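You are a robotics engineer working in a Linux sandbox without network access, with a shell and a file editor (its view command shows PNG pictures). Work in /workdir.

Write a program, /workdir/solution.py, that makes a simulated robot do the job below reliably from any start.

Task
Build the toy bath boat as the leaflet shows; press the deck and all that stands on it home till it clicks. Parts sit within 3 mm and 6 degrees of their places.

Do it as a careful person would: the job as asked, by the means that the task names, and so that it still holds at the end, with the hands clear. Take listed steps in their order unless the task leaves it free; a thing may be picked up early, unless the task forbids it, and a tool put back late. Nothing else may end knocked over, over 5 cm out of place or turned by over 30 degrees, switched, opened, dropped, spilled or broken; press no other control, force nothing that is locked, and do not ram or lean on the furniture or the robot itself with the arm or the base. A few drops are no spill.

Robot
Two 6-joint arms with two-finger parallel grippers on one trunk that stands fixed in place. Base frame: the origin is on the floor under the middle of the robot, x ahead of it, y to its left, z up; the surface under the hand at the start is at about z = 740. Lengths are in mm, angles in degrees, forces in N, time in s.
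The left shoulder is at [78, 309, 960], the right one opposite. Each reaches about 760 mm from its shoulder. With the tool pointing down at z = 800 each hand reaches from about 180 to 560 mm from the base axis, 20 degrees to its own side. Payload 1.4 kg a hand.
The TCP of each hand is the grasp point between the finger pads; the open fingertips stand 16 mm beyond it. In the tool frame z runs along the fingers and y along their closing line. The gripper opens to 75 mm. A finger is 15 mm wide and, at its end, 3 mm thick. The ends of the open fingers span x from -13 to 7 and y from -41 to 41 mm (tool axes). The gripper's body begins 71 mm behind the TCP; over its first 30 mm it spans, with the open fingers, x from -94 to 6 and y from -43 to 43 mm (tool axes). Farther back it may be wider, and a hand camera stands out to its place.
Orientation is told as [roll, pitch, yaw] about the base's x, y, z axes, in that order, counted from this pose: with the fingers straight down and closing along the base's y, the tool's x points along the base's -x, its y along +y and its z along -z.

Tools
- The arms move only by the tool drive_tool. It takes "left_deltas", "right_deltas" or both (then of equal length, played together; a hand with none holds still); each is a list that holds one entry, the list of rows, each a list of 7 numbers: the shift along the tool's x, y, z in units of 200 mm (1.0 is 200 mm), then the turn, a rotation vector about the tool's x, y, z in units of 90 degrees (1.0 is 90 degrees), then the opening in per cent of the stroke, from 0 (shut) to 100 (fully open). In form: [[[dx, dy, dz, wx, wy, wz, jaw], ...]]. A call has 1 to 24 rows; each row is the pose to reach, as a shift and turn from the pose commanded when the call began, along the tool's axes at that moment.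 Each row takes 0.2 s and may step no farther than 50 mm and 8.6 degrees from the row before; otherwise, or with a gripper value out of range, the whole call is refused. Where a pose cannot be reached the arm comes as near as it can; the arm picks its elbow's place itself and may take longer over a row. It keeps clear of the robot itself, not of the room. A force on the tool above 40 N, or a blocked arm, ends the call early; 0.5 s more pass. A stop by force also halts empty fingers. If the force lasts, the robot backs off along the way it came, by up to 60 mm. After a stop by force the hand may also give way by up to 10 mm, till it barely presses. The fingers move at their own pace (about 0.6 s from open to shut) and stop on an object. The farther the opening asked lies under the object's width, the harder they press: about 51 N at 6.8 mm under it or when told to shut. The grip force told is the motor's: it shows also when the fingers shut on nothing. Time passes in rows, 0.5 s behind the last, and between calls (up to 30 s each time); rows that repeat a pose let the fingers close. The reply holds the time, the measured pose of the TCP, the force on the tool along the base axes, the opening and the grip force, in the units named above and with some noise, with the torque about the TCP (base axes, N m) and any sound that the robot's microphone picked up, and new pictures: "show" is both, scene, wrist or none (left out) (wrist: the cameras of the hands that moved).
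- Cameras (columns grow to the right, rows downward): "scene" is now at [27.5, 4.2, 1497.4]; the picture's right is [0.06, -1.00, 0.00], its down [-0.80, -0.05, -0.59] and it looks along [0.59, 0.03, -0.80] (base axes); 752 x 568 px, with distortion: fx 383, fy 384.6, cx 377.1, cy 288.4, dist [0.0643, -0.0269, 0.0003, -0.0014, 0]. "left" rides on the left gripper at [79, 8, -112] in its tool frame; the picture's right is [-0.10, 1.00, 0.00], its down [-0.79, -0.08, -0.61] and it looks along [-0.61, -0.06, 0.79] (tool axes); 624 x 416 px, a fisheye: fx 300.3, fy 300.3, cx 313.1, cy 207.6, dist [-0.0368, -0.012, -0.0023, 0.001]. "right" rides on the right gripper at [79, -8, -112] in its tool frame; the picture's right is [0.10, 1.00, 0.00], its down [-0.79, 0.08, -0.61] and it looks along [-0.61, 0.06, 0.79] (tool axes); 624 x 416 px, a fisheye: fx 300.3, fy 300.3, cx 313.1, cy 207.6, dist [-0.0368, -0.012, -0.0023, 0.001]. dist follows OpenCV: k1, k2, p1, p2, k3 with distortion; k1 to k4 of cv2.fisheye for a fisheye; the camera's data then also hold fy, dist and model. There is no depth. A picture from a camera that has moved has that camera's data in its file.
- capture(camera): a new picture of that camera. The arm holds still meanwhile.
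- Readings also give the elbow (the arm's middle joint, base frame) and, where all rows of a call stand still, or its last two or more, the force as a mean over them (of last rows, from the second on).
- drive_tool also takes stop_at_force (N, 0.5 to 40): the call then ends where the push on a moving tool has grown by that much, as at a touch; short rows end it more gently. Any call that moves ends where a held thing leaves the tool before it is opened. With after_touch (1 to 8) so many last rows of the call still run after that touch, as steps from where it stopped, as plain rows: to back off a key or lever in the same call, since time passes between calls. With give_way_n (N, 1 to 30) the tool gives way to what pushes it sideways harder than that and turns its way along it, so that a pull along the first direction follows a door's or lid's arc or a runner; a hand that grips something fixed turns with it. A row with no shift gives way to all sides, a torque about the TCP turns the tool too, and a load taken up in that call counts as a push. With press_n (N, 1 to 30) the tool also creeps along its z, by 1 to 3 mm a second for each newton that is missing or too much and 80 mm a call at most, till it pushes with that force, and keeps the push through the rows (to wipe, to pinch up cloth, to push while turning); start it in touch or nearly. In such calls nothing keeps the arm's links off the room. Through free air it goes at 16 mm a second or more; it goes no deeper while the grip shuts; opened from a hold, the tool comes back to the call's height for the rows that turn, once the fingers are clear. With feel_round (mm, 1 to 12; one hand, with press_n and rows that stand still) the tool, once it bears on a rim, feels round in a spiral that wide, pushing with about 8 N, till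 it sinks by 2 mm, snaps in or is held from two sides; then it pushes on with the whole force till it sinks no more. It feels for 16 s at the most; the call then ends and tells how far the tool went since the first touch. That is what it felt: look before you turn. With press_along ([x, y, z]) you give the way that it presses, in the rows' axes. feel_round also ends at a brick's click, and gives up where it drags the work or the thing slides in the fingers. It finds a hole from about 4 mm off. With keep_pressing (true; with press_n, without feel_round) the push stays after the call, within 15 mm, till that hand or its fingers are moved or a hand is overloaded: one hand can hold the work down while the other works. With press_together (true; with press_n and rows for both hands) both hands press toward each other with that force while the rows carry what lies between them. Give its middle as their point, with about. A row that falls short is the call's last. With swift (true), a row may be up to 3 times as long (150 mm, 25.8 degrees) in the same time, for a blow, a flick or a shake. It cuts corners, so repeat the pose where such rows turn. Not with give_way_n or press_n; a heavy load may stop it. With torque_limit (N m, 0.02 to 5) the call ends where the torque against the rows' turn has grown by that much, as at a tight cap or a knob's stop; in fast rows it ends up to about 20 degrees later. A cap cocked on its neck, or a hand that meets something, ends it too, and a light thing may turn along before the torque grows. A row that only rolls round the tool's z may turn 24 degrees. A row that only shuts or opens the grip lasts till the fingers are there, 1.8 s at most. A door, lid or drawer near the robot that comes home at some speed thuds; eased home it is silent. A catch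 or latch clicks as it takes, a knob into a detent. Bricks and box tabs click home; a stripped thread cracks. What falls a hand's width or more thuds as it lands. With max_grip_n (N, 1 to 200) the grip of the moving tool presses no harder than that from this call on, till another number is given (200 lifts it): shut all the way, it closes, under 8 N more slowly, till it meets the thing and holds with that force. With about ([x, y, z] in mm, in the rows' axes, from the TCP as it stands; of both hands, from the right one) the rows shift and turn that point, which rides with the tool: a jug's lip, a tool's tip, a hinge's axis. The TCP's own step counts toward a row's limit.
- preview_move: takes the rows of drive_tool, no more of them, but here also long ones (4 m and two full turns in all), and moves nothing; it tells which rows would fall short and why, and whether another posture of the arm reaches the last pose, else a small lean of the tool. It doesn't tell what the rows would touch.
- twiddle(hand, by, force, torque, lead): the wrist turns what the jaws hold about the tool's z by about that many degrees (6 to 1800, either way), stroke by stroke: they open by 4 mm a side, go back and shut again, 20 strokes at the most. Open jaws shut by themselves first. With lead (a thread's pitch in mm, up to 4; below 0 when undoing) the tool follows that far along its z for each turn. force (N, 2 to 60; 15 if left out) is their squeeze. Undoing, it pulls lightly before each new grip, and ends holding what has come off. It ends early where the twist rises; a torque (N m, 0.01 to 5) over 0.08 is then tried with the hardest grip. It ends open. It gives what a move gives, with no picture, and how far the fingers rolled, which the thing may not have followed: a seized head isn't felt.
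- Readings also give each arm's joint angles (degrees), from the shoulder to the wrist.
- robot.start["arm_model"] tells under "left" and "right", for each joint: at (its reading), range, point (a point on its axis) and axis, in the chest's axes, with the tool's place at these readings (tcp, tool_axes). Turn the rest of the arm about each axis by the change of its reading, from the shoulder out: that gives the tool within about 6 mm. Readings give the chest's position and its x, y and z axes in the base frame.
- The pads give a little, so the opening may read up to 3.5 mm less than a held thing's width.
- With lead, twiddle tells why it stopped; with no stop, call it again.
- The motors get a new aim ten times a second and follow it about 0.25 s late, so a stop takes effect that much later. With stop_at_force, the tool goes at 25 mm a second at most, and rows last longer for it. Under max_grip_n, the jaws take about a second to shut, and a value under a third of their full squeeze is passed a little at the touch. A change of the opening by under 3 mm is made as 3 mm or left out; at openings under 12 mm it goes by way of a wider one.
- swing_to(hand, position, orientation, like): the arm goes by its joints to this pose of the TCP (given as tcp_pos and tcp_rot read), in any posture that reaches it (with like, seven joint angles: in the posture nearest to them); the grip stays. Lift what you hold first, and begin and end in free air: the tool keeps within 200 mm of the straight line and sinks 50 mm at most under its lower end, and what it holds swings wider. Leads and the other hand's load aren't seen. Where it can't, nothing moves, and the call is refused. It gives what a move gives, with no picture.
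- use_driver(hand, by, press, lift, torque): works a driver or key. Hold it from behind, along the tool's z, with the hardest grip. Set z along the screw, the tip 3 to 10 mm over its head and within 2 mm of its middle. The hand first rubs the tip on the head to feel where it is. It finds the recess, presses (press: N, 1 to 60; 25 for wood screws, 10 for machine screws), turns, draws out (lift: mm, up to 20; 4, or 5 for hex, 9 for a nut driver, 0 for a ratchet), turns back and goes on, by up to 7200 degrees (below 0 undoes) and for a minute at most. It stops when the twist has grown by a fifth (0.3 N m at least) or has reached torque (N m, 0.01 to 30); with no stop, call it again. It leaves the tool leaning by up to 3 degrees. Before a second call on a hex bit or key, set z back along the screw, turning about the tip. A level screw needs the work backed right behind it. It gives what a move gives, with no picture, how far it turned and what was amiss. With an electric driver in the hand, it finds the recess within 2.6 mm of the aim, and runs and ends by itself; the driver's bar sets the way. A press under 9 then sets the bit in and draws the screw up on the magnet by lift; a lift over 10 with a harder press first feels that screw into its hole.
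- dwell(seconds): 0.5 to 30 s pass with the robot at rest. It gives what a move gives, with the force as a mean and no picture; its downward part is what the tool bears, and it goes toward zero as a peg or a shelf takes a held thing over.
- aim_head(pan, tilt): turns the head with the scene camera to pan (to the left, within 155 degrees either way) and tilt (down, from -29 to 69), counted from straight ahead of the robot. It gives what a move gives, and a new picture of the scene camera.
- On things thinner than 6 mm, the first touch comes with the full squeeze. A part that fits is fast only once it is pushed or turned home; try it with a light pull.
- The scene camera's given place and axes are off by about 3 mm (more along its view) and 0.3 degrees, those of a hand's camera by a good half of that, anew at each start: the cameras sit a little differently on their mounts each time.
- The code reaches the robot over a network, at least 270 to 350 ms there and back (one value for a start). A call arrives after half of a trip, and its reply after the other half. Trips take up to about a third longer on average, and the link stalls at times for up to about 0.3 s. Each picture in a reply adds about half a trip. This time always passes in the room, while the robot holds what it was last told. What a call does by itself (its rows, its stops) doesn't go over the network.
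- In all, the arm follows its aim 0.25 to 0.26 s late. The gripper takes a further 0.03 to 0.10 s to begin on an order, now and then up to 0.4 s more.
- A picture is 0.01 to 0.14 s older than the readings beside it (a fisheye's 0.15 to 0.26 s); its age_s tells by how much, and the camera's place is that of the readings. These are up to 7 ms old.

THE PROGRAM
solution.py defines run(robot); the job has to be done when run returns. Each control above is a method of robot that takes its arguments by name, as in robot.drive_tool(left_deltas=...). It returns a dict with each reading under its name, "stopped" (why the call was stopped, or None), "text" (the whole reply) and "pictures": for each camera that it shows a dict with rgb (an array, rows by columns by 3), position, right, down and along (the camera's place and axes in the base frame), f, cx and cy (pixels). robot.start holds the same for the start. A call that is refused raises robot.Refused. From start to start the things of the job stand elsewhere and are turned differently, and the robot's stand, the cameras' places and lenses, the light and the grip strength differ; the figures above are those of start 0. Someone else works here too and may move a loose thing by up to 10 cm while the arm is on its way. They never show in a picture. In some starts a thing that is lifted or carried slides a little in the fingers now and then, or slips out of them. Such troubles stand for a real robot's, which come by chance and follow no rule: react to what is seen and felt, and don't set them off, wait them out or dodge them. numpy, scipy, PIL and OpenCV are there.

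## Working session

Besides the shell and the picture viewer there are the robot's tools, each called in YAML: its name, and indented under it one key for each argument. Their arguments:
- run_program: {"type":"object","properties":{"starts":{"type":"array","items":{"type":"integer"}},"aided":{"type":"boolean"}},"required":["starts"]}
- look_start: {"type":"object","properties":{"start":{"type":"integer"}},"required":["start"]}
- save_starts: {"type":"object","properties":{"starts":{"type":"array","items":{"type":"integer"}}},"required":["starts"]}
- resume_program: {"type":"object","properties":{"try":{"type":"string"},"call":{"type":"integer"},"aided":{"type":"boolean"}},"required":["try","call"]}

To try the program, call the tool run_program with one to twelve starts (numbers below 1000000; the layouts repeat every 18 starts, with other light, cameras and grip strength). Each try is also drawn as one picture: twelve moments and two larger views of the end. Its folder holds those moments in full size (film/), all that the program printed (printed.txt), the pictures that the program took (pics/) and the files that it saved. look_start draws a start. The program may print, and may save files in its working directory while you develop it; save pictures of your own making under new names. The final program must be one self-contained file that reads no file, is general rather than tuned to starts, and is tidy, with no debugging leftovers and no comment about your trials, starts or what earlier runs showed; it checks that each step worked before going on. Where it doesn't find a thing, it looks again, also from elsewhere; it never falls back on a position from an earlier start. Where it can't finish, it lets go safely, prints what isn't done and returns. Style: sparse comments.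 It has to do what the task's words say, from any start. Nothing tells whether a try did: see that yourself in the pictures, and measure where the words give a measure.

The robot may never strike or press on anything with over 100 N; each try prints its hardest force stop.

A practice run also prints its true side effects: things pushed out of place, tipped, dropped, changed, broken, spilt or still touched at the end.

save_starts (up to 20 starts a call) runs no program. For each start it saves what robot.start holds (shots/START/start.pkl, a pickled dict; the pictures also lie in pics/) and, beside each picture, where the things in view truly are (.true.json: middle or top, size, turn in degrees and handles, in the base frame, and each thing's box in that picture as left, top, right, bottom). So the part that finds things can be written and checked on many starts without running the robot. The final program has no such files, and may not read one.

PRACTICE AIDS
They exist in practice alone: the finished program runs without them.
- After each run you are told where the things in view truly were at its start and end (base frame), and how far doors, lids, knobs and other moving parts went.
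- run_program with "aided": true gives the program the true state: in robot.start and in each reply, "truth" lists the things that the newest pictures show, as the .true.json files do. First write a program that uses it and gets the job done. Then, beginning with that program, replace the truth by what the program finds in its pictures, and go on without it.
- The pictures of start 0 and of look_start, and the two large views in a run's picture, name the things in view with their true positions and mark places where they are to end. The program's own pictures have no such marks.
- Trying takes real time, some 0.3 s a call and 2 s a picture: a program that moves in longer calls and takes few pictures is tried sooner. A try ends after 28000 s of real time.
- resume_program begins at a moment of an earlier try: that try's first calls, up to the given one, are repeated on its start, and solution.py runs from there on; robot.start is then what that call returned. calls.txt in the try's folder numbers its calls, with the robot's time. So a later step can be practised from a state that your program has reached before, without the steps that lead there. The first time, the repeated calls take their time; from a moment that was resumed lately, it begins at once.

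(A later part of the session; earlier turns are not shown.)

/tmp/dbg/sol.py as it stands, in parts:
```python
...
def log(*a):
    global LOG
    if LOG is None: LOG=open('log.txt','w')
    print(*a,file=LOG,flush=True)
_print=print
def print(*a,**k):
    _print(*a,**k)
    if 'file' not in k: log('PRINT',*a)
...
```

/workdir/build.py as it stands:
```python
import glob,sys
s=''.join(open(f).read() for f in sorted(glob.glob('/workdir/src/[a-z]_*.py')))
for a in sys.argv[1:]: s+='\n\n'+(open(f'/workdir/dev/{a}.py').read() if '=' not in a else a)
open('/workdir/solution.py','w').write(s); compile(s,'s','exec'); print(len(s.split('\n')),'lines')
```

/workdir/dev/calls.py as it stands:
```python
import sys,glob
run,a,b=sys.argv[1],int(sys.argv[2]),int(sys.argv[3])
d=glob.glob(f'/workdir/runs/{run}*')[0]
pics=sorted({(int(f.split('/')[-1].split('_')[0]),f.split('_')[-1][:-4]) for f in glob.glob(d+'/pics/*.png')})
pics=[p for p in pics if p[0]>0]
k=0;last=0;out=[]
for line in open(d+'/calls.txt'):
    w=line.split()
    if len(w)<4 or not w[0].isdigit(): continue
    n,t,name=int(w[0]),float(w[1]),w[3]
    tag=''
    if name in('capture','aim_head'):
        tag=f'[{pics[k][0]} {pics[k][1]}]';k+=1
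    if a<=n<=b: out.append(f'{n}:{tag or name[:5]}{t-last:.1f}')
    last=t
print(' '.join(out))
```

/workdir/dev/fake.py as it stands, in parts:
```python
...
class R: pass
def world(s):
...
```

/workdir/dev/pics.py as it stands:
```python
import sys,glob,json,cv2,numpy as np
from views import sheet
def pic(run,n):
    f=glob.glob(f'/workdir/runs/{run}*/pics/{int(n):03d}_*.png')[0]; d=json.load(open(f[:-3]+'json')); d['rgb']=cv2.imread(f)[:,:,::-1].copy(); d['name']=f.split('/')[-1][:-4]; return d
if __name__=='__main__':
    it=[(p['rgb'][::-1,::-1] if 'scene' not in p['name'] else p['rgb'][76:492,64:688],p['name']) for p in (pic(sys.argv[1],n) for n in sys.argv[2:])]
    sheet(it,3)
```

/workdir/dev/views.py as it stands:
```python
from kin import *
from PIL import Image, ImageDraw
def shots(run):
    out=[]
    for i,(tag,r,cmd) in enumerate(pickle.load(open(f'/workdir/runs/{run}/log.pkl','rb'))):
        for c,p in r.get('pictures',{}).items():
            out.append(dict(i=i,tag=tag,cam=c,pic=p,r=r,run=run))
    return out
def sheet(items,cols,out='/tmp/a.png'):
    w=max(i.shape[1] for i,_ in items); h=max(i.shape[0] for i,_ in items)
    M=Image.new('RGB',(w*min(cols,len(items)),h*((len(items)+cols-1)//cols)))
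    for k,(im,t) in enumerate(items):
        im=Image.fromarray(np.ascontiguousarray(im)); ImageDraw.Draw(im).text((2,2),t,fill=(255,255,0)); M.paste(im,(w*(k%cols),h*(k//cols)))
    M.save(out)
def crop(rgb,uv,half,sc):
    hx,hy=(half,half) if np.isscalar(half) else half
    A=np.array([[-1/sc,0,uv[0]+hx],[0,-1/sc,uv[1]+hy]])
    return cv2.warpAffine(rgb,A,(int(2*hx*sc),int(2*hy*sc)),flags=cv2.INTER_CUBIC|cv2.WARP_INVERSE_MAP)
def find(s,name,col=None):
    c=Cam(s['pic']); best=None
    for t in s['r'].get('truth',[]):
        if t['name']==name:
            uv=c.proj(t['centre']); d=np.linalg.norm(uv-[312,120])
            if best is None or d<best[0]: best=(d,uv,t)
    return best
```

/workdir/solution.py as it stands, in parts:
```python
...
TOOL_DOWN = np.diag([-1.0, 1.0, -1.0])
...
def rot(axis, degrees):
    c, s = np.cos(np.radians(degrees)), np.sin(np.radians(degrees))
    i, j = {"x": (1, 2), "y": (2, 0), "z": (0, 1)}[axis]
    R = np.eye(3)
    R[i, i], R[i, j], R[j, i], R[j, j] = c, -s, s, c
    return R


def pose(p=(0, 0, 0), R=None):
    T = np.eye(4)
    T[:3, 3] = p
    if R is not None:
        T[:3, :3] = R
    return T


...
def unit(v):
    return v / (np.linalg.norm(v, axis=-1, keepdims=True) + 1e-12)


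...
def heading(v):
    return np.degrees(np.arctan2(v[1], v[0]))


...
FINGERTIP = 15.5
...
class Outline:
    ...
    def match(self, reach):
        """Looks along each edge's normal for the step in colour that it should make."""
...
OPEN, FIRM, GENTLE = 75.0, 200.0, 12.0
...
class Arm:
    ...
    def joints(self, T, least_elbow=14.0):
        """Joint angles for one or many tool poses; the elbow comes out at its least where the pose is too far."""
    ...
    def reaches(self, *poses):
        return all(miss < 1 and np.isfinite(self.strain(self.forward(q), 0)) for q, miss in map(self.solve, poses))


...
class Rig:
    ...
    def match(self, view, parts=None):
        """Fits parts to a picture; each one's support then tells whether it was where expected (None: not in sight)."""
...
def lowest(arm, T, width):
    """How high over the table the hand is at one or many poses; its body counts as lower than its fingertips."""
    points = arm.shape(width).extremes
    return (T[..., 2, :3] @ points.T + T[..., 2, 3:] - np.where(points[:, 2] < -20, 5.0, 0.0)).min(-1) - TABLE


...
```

View /tmp/a.png

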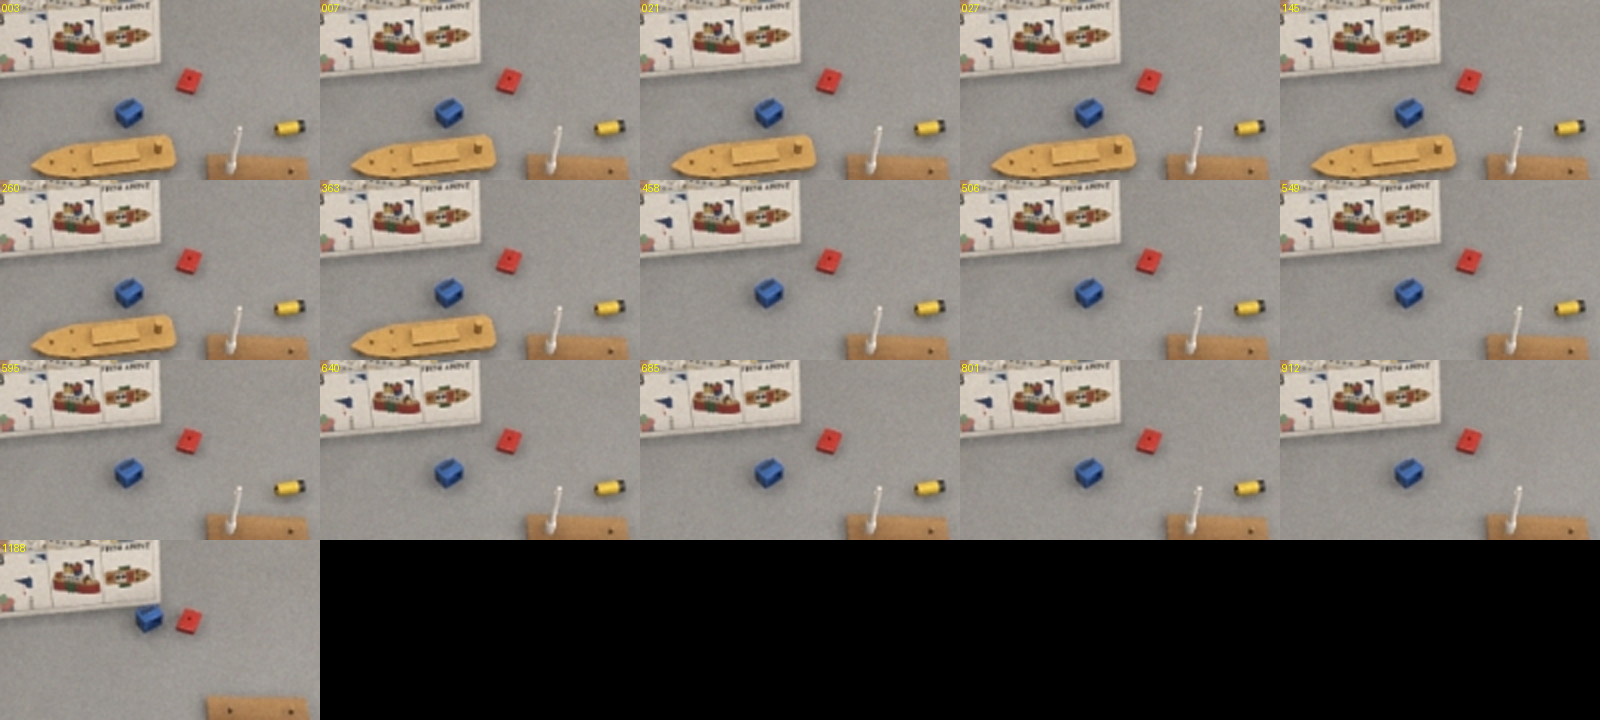

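```bash
cd /workdir/dev && python pics.py 049_start50019 914 918 922 924 957 959; python calls.py 049_start50019 835 900; sed -n 1,200p ../src/d_arm.py
```

```text
835:drive1.1 836:drive1.1 837:[892 right]0.4 838:drive1.7 839:drive1.1 840:drive1.1 841:drive1.1 842:drive1.1 843:drive1.1 844:drive1.1 845:drive1.1 846:drive1.1 847:drive1.2 848:drive1.5 849:drive1.7 850:drive1.7 851:drive2.7 852:drive1.6 853:drive1.9 854:[909 right]0.5 855:drive6.4 856:drive2.1 857:[912 scene]0.5 858:drive6.4 859:[914 right]0.4 860:drive6.6 861:drive5.8 862:drive1.2 863:[918 left]0.5 864:drive11.5 865:drive1.1 866:drive5.3 867:[922 right]0.4 868:drive3.7 869:[924 right]0.5 870:drive3.5 871:[926 right]0.5 872:drive1.6 873:drive1.0 874:drive1.1 875:[930 right]0.3 876:drive2.0 877:drive1.1 878:drive1.2 879:drive1.1 880:drive1.3 881:drive1.7 882:drive1.5 883:[938 right]0.4 884:drive2.2 885:drive5.4 886:[941 right]0.4 887:[942 right]0.6 888:drive2.0 889:drive1.1 890:drive1.2 891:drive1.2 892:drive1.1 893:drive1.0 894:drive1.2 895:drive1.2 896:drive1.7 897:drive1.9 898:[954 right]0.4 899:drive6.0 900:drive1.9

# ---------------------------------------------------------------- the arms

OPEN, FIRM, GENTLE = 75.0, 200.0, 12.0
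JOINT_LOW = np.array([-148.0, -88, 24, -88, 2, -118])
JOINT_HIGH = np.array([173.0, 118, 175, 88, 178, 118])
JOINT_ZERO = np.array([0.0, 0, 90, 0, 90, 0])
LINKS = np.array([[20, 0, 0], [0, 0, 264], [245, 0, 60], [74, 0, 0], [35, 0, 0], [131.3, 0, -44]])
LINK_RADIUS, WRIST_MOTOR = 42.0, 72.0
FLANGE = np.array([[0.0, 0, 1], [0, 1, 0], [-1, 0, 0]])
STIFFNESS = np.radians([80.0, 80, 80, 10, 10, 10]) * 1000
LINK_KG = np.array([1.5, 1.0, 0.4, 0.4, 0.7])
ERROR_SIGMAS = np.r_[0.5, 1.0, 0.6, 3.5, 1.0, 3.5, 0.01, 0.05, 0.1, 0.4, 0.4, 0.2, [0.2] * 6, [4.0] * 3, 0.3, 1.0, [0.7] * 2]
# The readings make up for most of the shift that comes with a tilt of the wrist; mm for each degree.
MADE_UP = np.outer([3.9, 0, -0.6, 0, 0, 0], np.eye(6)[3])
ERROR_REST = spread(0.4, 0.4, 0.4, 0.1, 0.1, 0.12)
PLATFORM_FRONT, PLATFORM_TOP = 154.0, 893.0
HAND_CORNERS = np.r_[box(78, 96, -23, 23, -138, -112), box(-97, 6, -44, 44, -86, -60), box(-77, -10, -33, 33, -212, -210)[:4], [(0, 0, FINGERTIP)]]


def platform_gap(T):
    """How far the hand, at one or many poses, keeps from the platform that the arms stand on."""
    X = T[..., :3, :3] @ HAND_CORNERS.T + T[..., :3, 3:]
    return np.maximum(X[..., 0, :] - PLATFORM_FRONT, X[..., 2, :] - PLATFORM_TOP).min(-1)


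class Arm:
    """Kinematics of one arm, and a linear model of how its true pose differs from the one it reads."""

    def __init__(self, name, belief):
        self.name, self.side, self.belief = name, 1 if name == "left" else -1, belief
        self.foot = np.array([60.0, 300.0 * self.side, 960.0])
        self.signs = np.array([-self.side, 1, 1, 1, self.side, -self.side])
        self.rest = belief.grow(ERROR_REST)
        slots = slice(self.rest.start, belief.grow(np.diag(ERROR_SIGMAS ** 2)).stop)
        self.hand = Frame(np.eye(4), None, belief, slots)
        self.mount = Frame(np.eye(4), self.hand, belief, belief.grow(spread(1.5, 1.0, 1.6, 0.15, 0.15, 0.15)))
        self.q = self.angles = self.reading = self.aim = self.width = self.force = self.load = None
        self.jaw, self.squeeze, self.parked, self.adrift = OPEN, FIRM, False, False

    def skeleton(self, q):
        """Axes and places of the joints, and the tool's pose."""
        R, p, axes, places = np.eye(3), self.foot, [], []
        for axis, sign, degrees, link in zip("zyyyzx", self.signs, q - JOINT_ZERO, LINKS):
            axes.append(sign * R[:, "xyz".index(axis)])
            places.append(p)
            R = R @ rot(axis, sign * degrees)
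            p = p + R @ link
        return np.array(axes), np.array(places), pose(p, R @ FLANGE)

    def forward(self, q):
        return self.skeleton(q)[2]

    def joints(self, T, least_elbow=14.0):
        """Joint angles for one or many tool poses; the elbow comes out at its least where the pose is too far."""
        R = T[..., :3, :3]
        wrist = T[..., :3, 3] - 44 * R[..., 0] - 166.3 * R[..., 2] - self.foot
        pan = np.arctan2(wrist[..., 1], wrist[..., 0])
        c, s = np.cos(pan)[..., None], np.sin(pan)[..., None]
        out, side = c * R[..., 0, :] + s * R[..., 1, :], c * R[..., 1, :] - s * R[..., 0, :]
        pitch = np.arctan2(-R[..., 2, 2], out[..., 2])
        r = np.hypot(wrist[..., 0], wrist[..., 1]) - 20 - 74 * np.cos(pitch)
        z = wrist[..., 2] + 74 * np.sin(pitch)
        upper, lower = 264.0, np.hypot(245, 60)
        bend = np.arccos(np.clip((r * r + z * z - upper ** 2 - lower ** 2) / (2 * upper * lower), -1, 1))
        bend = np.maximum(bend, np.radians(least_elbow) - np.arctan2(60, 245))
        shoulder = np.arctan2(r, z) - np.arctan2(lower * np.sin(bend), upper + lower * np.cos(bend))
        elbow = bend + np.arctan2(60, 245) - np.pi / 2
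        q = np.stack([pan, shoulder, elbow, pitch - shoulder - elbow, np.arcsin(np.clip(side[..., 2], -1, 1)),
                      np.arctan2(side[..., 0], side[..., 1])], -1)
        return wrap(np.degrees(q)) * self.signs + JOINT_ZERO

    def nearest(self, T):
        """Joint angles within the limits that come near a pose."""
        return np.clip(self.joints(T, JOINT_LOW[2] + 1), JOINT_LOW + 1, JOINT_HIGH - 1)

    def strain(self, T, margin=1.0):
        """What poses cost for lying near the joints' limits or close to the robot; infinite beyond them."""
        q = self.joints(T)
        room = np.minimum(q - JOINT_LOW, JOINT_HIGH - q)
        cost = (np.maximum(1 - room / [30, 20, 55, 20, 30, 25], 0) ** 2 * 3).sum(-1)
        wrist = T[..., :3, 3] - 44 * T[..., :3, 0] - 166 * T[..., :3, 2]
        cramped = (np.linalg.norm((wrist - self.foot)[..., :2], axis=-1) < 150) | (wrist[..., 0] < 130) | (platform_gap(T) < 22)
        motor = wrist[..., 2] + WRIST_MOTOR * np.sin(np.radians(q[..., 1:4].sum(-1)))
        return np.where((room.min(-1) > margin) & ~cramped & (motor > TABLE + LINK_RADIUS + 5), cost, np.inf)

    def pushing(self, T, force):
        """The pose to command so that the tool, held up at T, pushes with this force."""
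        q = self.joints(T)
        return self.forward(q + np.degrees(self.jacobian(q)[:3].T @ force) / STIFFNESS)

    def shape(self, width=None, camera=True):
        return gripper(round(2 * (self.width if width is None else width)) / 2, self.side, camera=camera)

    def forearm(self, T):
        """Points along the middle of the links between elbow and hand, and of the motor that stands out from the wrist."""
        axes, places, _ = self.skeleton(self.nearest(T))
        links = [np.linspace(a, b, n) for a, b, n in zip(places[2:], places[3:], (10, 4, 3))]
        return np.concatenate(links + [np.linspace(places[4], places[4] + WRIST_MOTOR * self.side * axes[4], 4)])

    def jacobian(self, q):
        axes, places, T = self.skeleton(q)
        return np.radians(np.r_[np.cross(axes, T[:3, 3] - places).T, axes.T])

    def error_terms(self, q):
        axes, places, T = self.skeleton(q)
        J = self.jacobian(q)
        centres = np.array([places[1:3].mean(0), places[2:4].mean(0), places[4], places[5], apply(T, [-34, 0, -80])])
        sag = np.array([axes[j] @ np.cross(LINK_KG[max(j - 1, 0):] @ (centres[max(j - 1, 0):] - places[j]), -UP) for j in range(6)]) / 102
        lean = np.radians(np.r_[np.cross(np.eye(3), T[:3, 3] - self.foot).T, np.eye(3)])[:, :2]
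        lengths = np.r_[unit(np.diff(places[1:4], axis=0)).T, np.zeros((3, 2))]
        return np.c_[np.eye(6), J + MADE_UP, J * sag, J * np.radians(q - [0, 30, 100, 40, 90, 0]), np.eye(6)[:, :3], lean, lengths]

    def offsets(self, q):
        """How far the joints truly lie off these readings; this grows fast as the arm stretches."""
        return np.linalg.solve(self.jacobian(q), self.error_terms(q) @ self.belief.x[self.hand.slots])

    def read(self, T):
        q = self.nearest(T)
        if self.q is not None:
            keep = np.exp(-np.abs(q - self.q).max() / 60 - 0.002)
            self.belief.fade(self.rest, keep, (1 - keep ** 2) * ERROR_REST)
        self.q, self.reading, self.hand.gain = q, T, self.error_terms(q)
        true = T @ inv(self.forward(q)) @ self.forward(q + self.offsets(q))
        self.hand.base = nudge(true, -self.hand.gain @ self.belief.x[self.hand.slots])

    def solve(self, T):
        """The readings with which the tool truly is at T or as near as it safely gets, and the miss in mm."""
        reading = T
        for _ in range(10):
            q = self.nearest(reading)
            while abs((offsets := self.offsets(q))[2]) > 21 and q[2] < 70:
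                q += [0, -1, 2, -1, 0, 0]
            miss = gap(T, self.forward(q + offsets))
            reading = nudge(self.forward(q), miss)
            if np.linalg.norm(miss[:3]) < 0.1:
                break
        return q, np.linalg.norm(miss[:3]) + 100 * np.linalg.norm(miss[3:])

    def as_read(self, T):
        return self.forward(self.solve(T)[0])

    def reaches(self, *poses):
        return all(miss < 1 and np.isfinite(self.strain(self.forward(q), 0)) for q, miss in map(self.solve, poses))


def reading_pose(reply, hand):
    R = Rotation.from_euler("xyz", reply[hand + "_tcp_rot"], degrees=True).as_matrix()
    return pose(reply[hand + "_tcp_pos"], R @ TOOL_DOWN)
```

View /tmp/a.png

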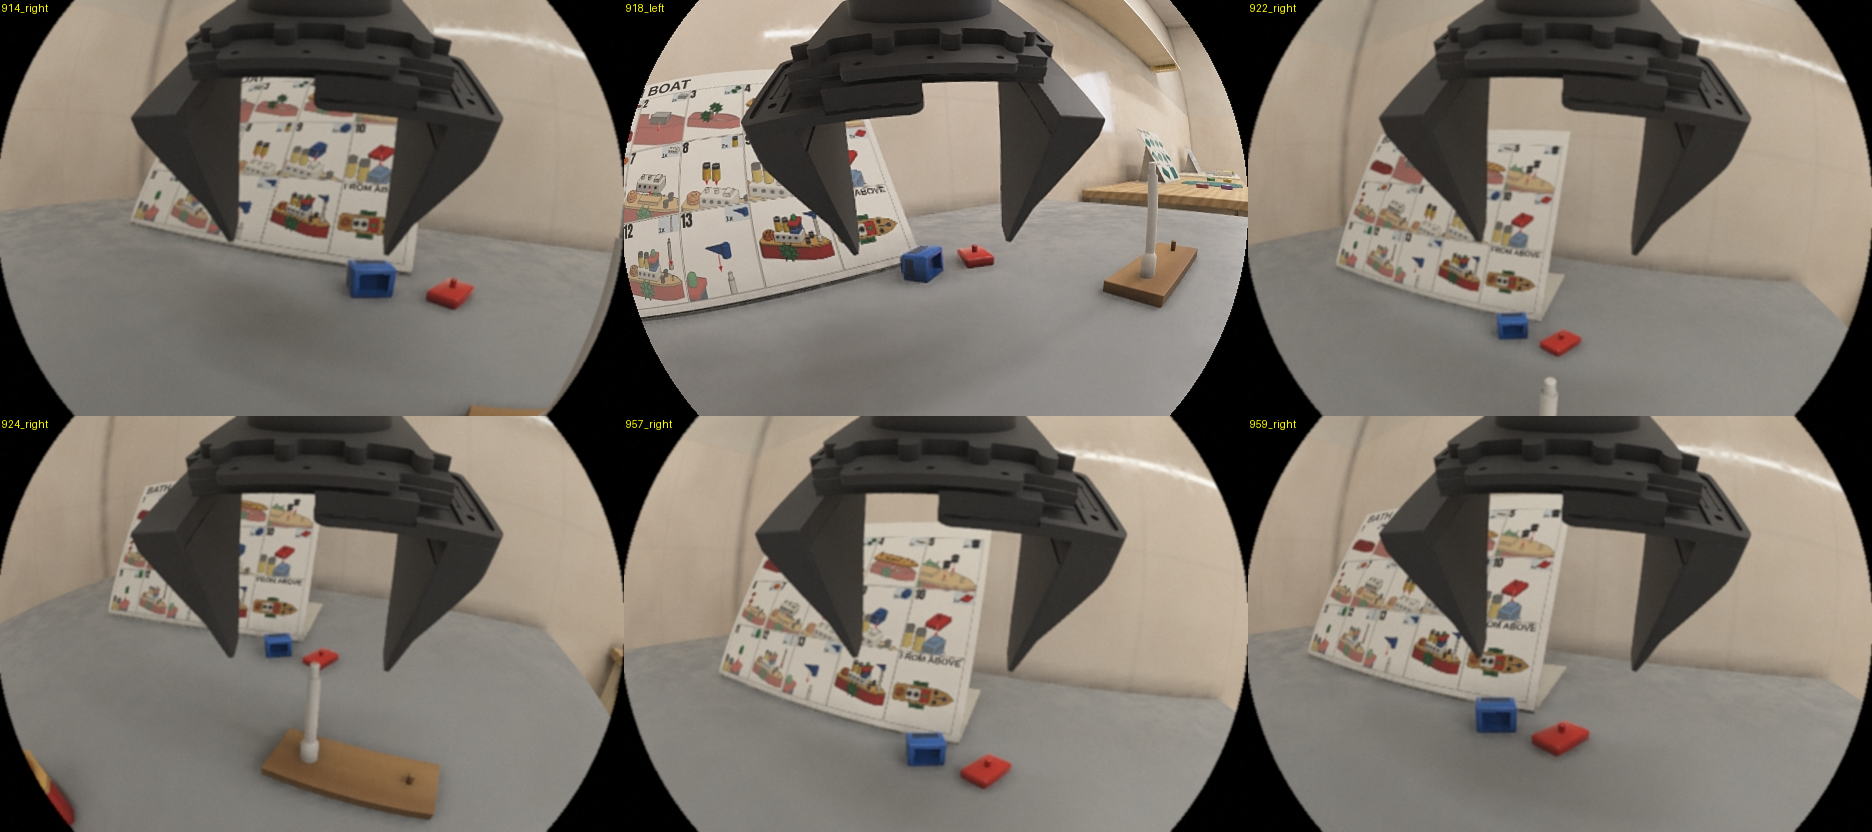

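```bash
cd /workdir; cat > dev/t63.py <<'E'
import glob,re,numpy as np
r=lambda p:min(np.hypot(p[0]-60,p[1]-s*300) for s in(1,-1))
for f in sorted(glob.glob('/workdir/runs/0[1-9]*/log.txt')):
    run=f.split('/')[-2]
    if int(run[:3])<13: continue
    for l in open(f):
        m=re.match(r'MOVED (\w+) call (\d+) to \[(.*?)\] from \[(.*?)\]',l)
        if m:
            b,a=(np.array(m.group(k).split(),float) for k in(3,4))
            if abs(a[2]-b[2])<2 and a[2]<770 and 15<np.linalg.norm(a-b)<110 and m.group(1) not in('hull',): print(run,m.group(1),m.group(2),a[:2],b[:2],f'd {np.linalg.norm(a-b):.0f} r {r(a):.0f}->{r(b):.0f}')
E
python dev/t63.py | head -40; cat > dev/t64.py <<'E'
from fake import *
import solution as S
# greatest radius of the fingertip for each lean, rolled, at some heights
job=world(15); arm=job.rig.arms[1]
for z in (752,768):
  for lean in (58,66,72,76,80,84):
    res=[]
    for roll in (90,-90,0):
        out=unit(np.array([709.,250,0])); R=rot('z',heading(out))@rot('y',-lean)@TOOL_DOWN@rot('z',roll)
        tip=np.array([0.4,-np.sign(R[2,1])*(OPEN/2+3) if roll else 0,FINGERTIP]); best=None
        for r in range(700,800):
            T=pose(np.r_[(arm.foot+out*r)[:2],z]-R@tip,R)
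            if arm.reaches(T): best=(r,round(lowest(arm,T,OPEN)),arm.joints(T).round().tolist())
        res.append(best)
    S._print(z,lean,*res)
E
cat dev/mk.sh; python build.py spy >/dev/null; cd dev; python t64.py; cd ..; python build.py
```

```text
020_start37 axle 129 [660. 251.] [691. 341.] d 95 r 602->632
020_start37 deck 239 [716.  26.] [652.  54.] d 70 r 711->641
020_start38 bollard 119 [421. 310.] [333. 305.] d 88 r 361->273
020_start40 wheelhouse 856 [688.  21.] [662.  33.] d 29 r 687->659
020_start42 wheelhouse 840 [ 658. -133.] [ 624. -144.] d 36 r 621->585
020_start42 wheelhouse 860 [ 624. -144.] [ 601. -154.] d 25 r 585->560
020_start51 wheelhouse 827 [697. -19.] [672. -35.] d 30 r 696->667
020_start51 wheelhouse 845 [672. -35.] [650. -50.] d 27 r 667->641
020_start51 roof 1016 [ 756. -117.] [ 732. -123.] d 25 r 720->695
020_start51 roof 1036 [ 732. -123.] [ 708. -132.] d 26 r 695->669
022_start54 axle 53 [433. 284.] [437. 349.] d 65 r 373->380
022_start55 deck 233 [716.  26.] [682.  42.] d 38 r 711->673
022_start55 cabin 571 [ 699. -150.] [706. -83.] d 67 r 656->681
022_start55 cabin 573 [706. -83.] [708. -66.] d 17 r 681->689
022_start58 wheelhouse 861 [688.  21.] [669.  31.] d 21 r 687->666
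022_start69 ballast 18 [716. 209.] [754. 121.] d 96 r 662->717
022_start69 ballast 144 [754. 121.] [731. 127.] d 24 r 717->693
022_start69 ballast 169 [731. 127.] [709. 133.] d 23 r 693->670
022_start69 wheelhouse 916 [697. -19.] [673. -36.] d 29 r 696->667
022_start69 roof 1099 [ 756. -117.] [ 730. -124.] d 27 r 720->693
023_start1 ring 19 [469. 201.] [415. 227.] d 60 r 421->362
032_start222 roof 25 [381. -41.] [377.  51.] d 92 r 412->403
cd /workdir; cat src/[a-z]_*.py > /tmp/dbg/sol.py; printf '\n\n' >> /tmp/dbg/sol.py; cat dev/spy.py >> /tmp/dbg/sol.py
752 58 (727, 12, [15.0, 90.0, 23.0, 9.0, 86.0, 88.0]) (727, 12, [24.0, 90.0, 23.0, 9.0, 94.0, -88.0]) (726, -7, [19.0, 88.0, 25.0, 9.0, 90.0, 0.0])
752 66 (745, 12, [15.0, 92.0, 25.0, -3.0, 86.0, 88.0]) (745, 12, [24.0, 92.0, 25.0, -3.0, 94.0, -88.0]) (746, -28, [19.0, 92.0, 24.0, -2.0, 90.0, 0.0])
752 72 (755, 7, [15.0, 95.0, 25.0, -11.0, 86.0, 89.0]) (755, 7, [24.0, 95.0, 25.0, -11.0, 94.0, -89.0]) (756, -45, [19.0, 94.0, 25.0, -11.0, 90.0, 0.0])
752 76 (760, 3, [15.0, 97.0, 23.0, -17.0, 86.0, 89.0]) (760, 3, [24.0, 97.0, 23.0, -17.0, 94.0, -89.0]) (761, -55, [19.0, 96.0, 25.0, -17.0, 90.0, 0.0])
752 80 (762, -3, [15.0, 99.0, 25.0, -23.0, 86.0, 89.0]) (762, -3, [24.0, 99.0, 25.0, -23.0, 94.0, -89.0]) (764, -65, [19.0, 98.0, 25.0, -23.0, 90.0, 0.0])
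752 84 (763, -8, [15.0, 101.0, 24.0, -29.0, 86.0, 90.0]) (763, -8, [24.0, 101.0, 24.0, -29.0, 94.0, -90.0]) (765, -75, [19.0, 100.0, 25.0, -29.0, 90.0, 0.0])
768 58 (728, 28, [15.0, 88.0, 23.0, 11.0, 86.0, 88.0]) (728, 28, [24.0, 88.0, 23.0, 11.0, 94.0, -88.0]) (727, 9, [19.0, 87.0, 25.0, 11.0, 90.0, 0.0])
768 66 (747, 28, [15.0, 90.0, 24.0, -1.0, 86.0, 88.0]) (747, 28, [24.0, 90.0, 24.0, -1.0, 94.0, -88.0]) (748, -12, [19.0, 91.0, 23.0, 0.0, 90.0, 0.0])
768 72 (758, 23, [15.0, 93.0, 24.0, -9.0, 86.0, 89.0]) (758, 23, [24.0, 93.0, 24.0, -9.0, 94.0, -89.0]) (759, -29, [19.0, 93.0, 24.0, -9.0, 90.0, 0.0])
768 76 (763, 19, [15.0, 95.0, 24.0, -15.0, 86.0, 89.0]) (763, 19, [24.0, 95.0, 24.0, -15.0, 94.0, -89.0]) (764, -39, [19.0, 94.0, 25.0, -15.0, 90.0, 0.0])
768 80 (766, 13, [15.0, 97.0, 24.0, -21.0, 86.0, 89.0]) (766, 13, [24.0, 97.0, 24.0, -21.0, 94.0, -89.0]) (768, -49, [19.0, 97.0, 23.0, -20.0, 90.0, 0.0])
768 84 (767, 8, [15.0, 99.0, 25.0, -27.0, 86.0, 90.0]) (767, 8, [24.0, 99.0, 25.0, -27.0, 94.0, -90.0]) (770, -59, [19.0, 99.0, 23.0, -26.0, 90.0, 0.0])
2162 lines
```

```bash
cd /workdir; ls; wc -l src/*.py
```

```text
build.py
dev
pics
runs
shots
solution.py
src
start0
   160 src/a_geometry.py
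   216 src/b_shapes.py
   308 src/c_vision.py
   150 src/d_arm.py
   155 src/e_parts.py
   217 src/f_find.py
   246 src/g_rig.py
   239 src/h_plan.py
   116 src/i_scout.py
   354 src/j_job.py
  2161 total
```

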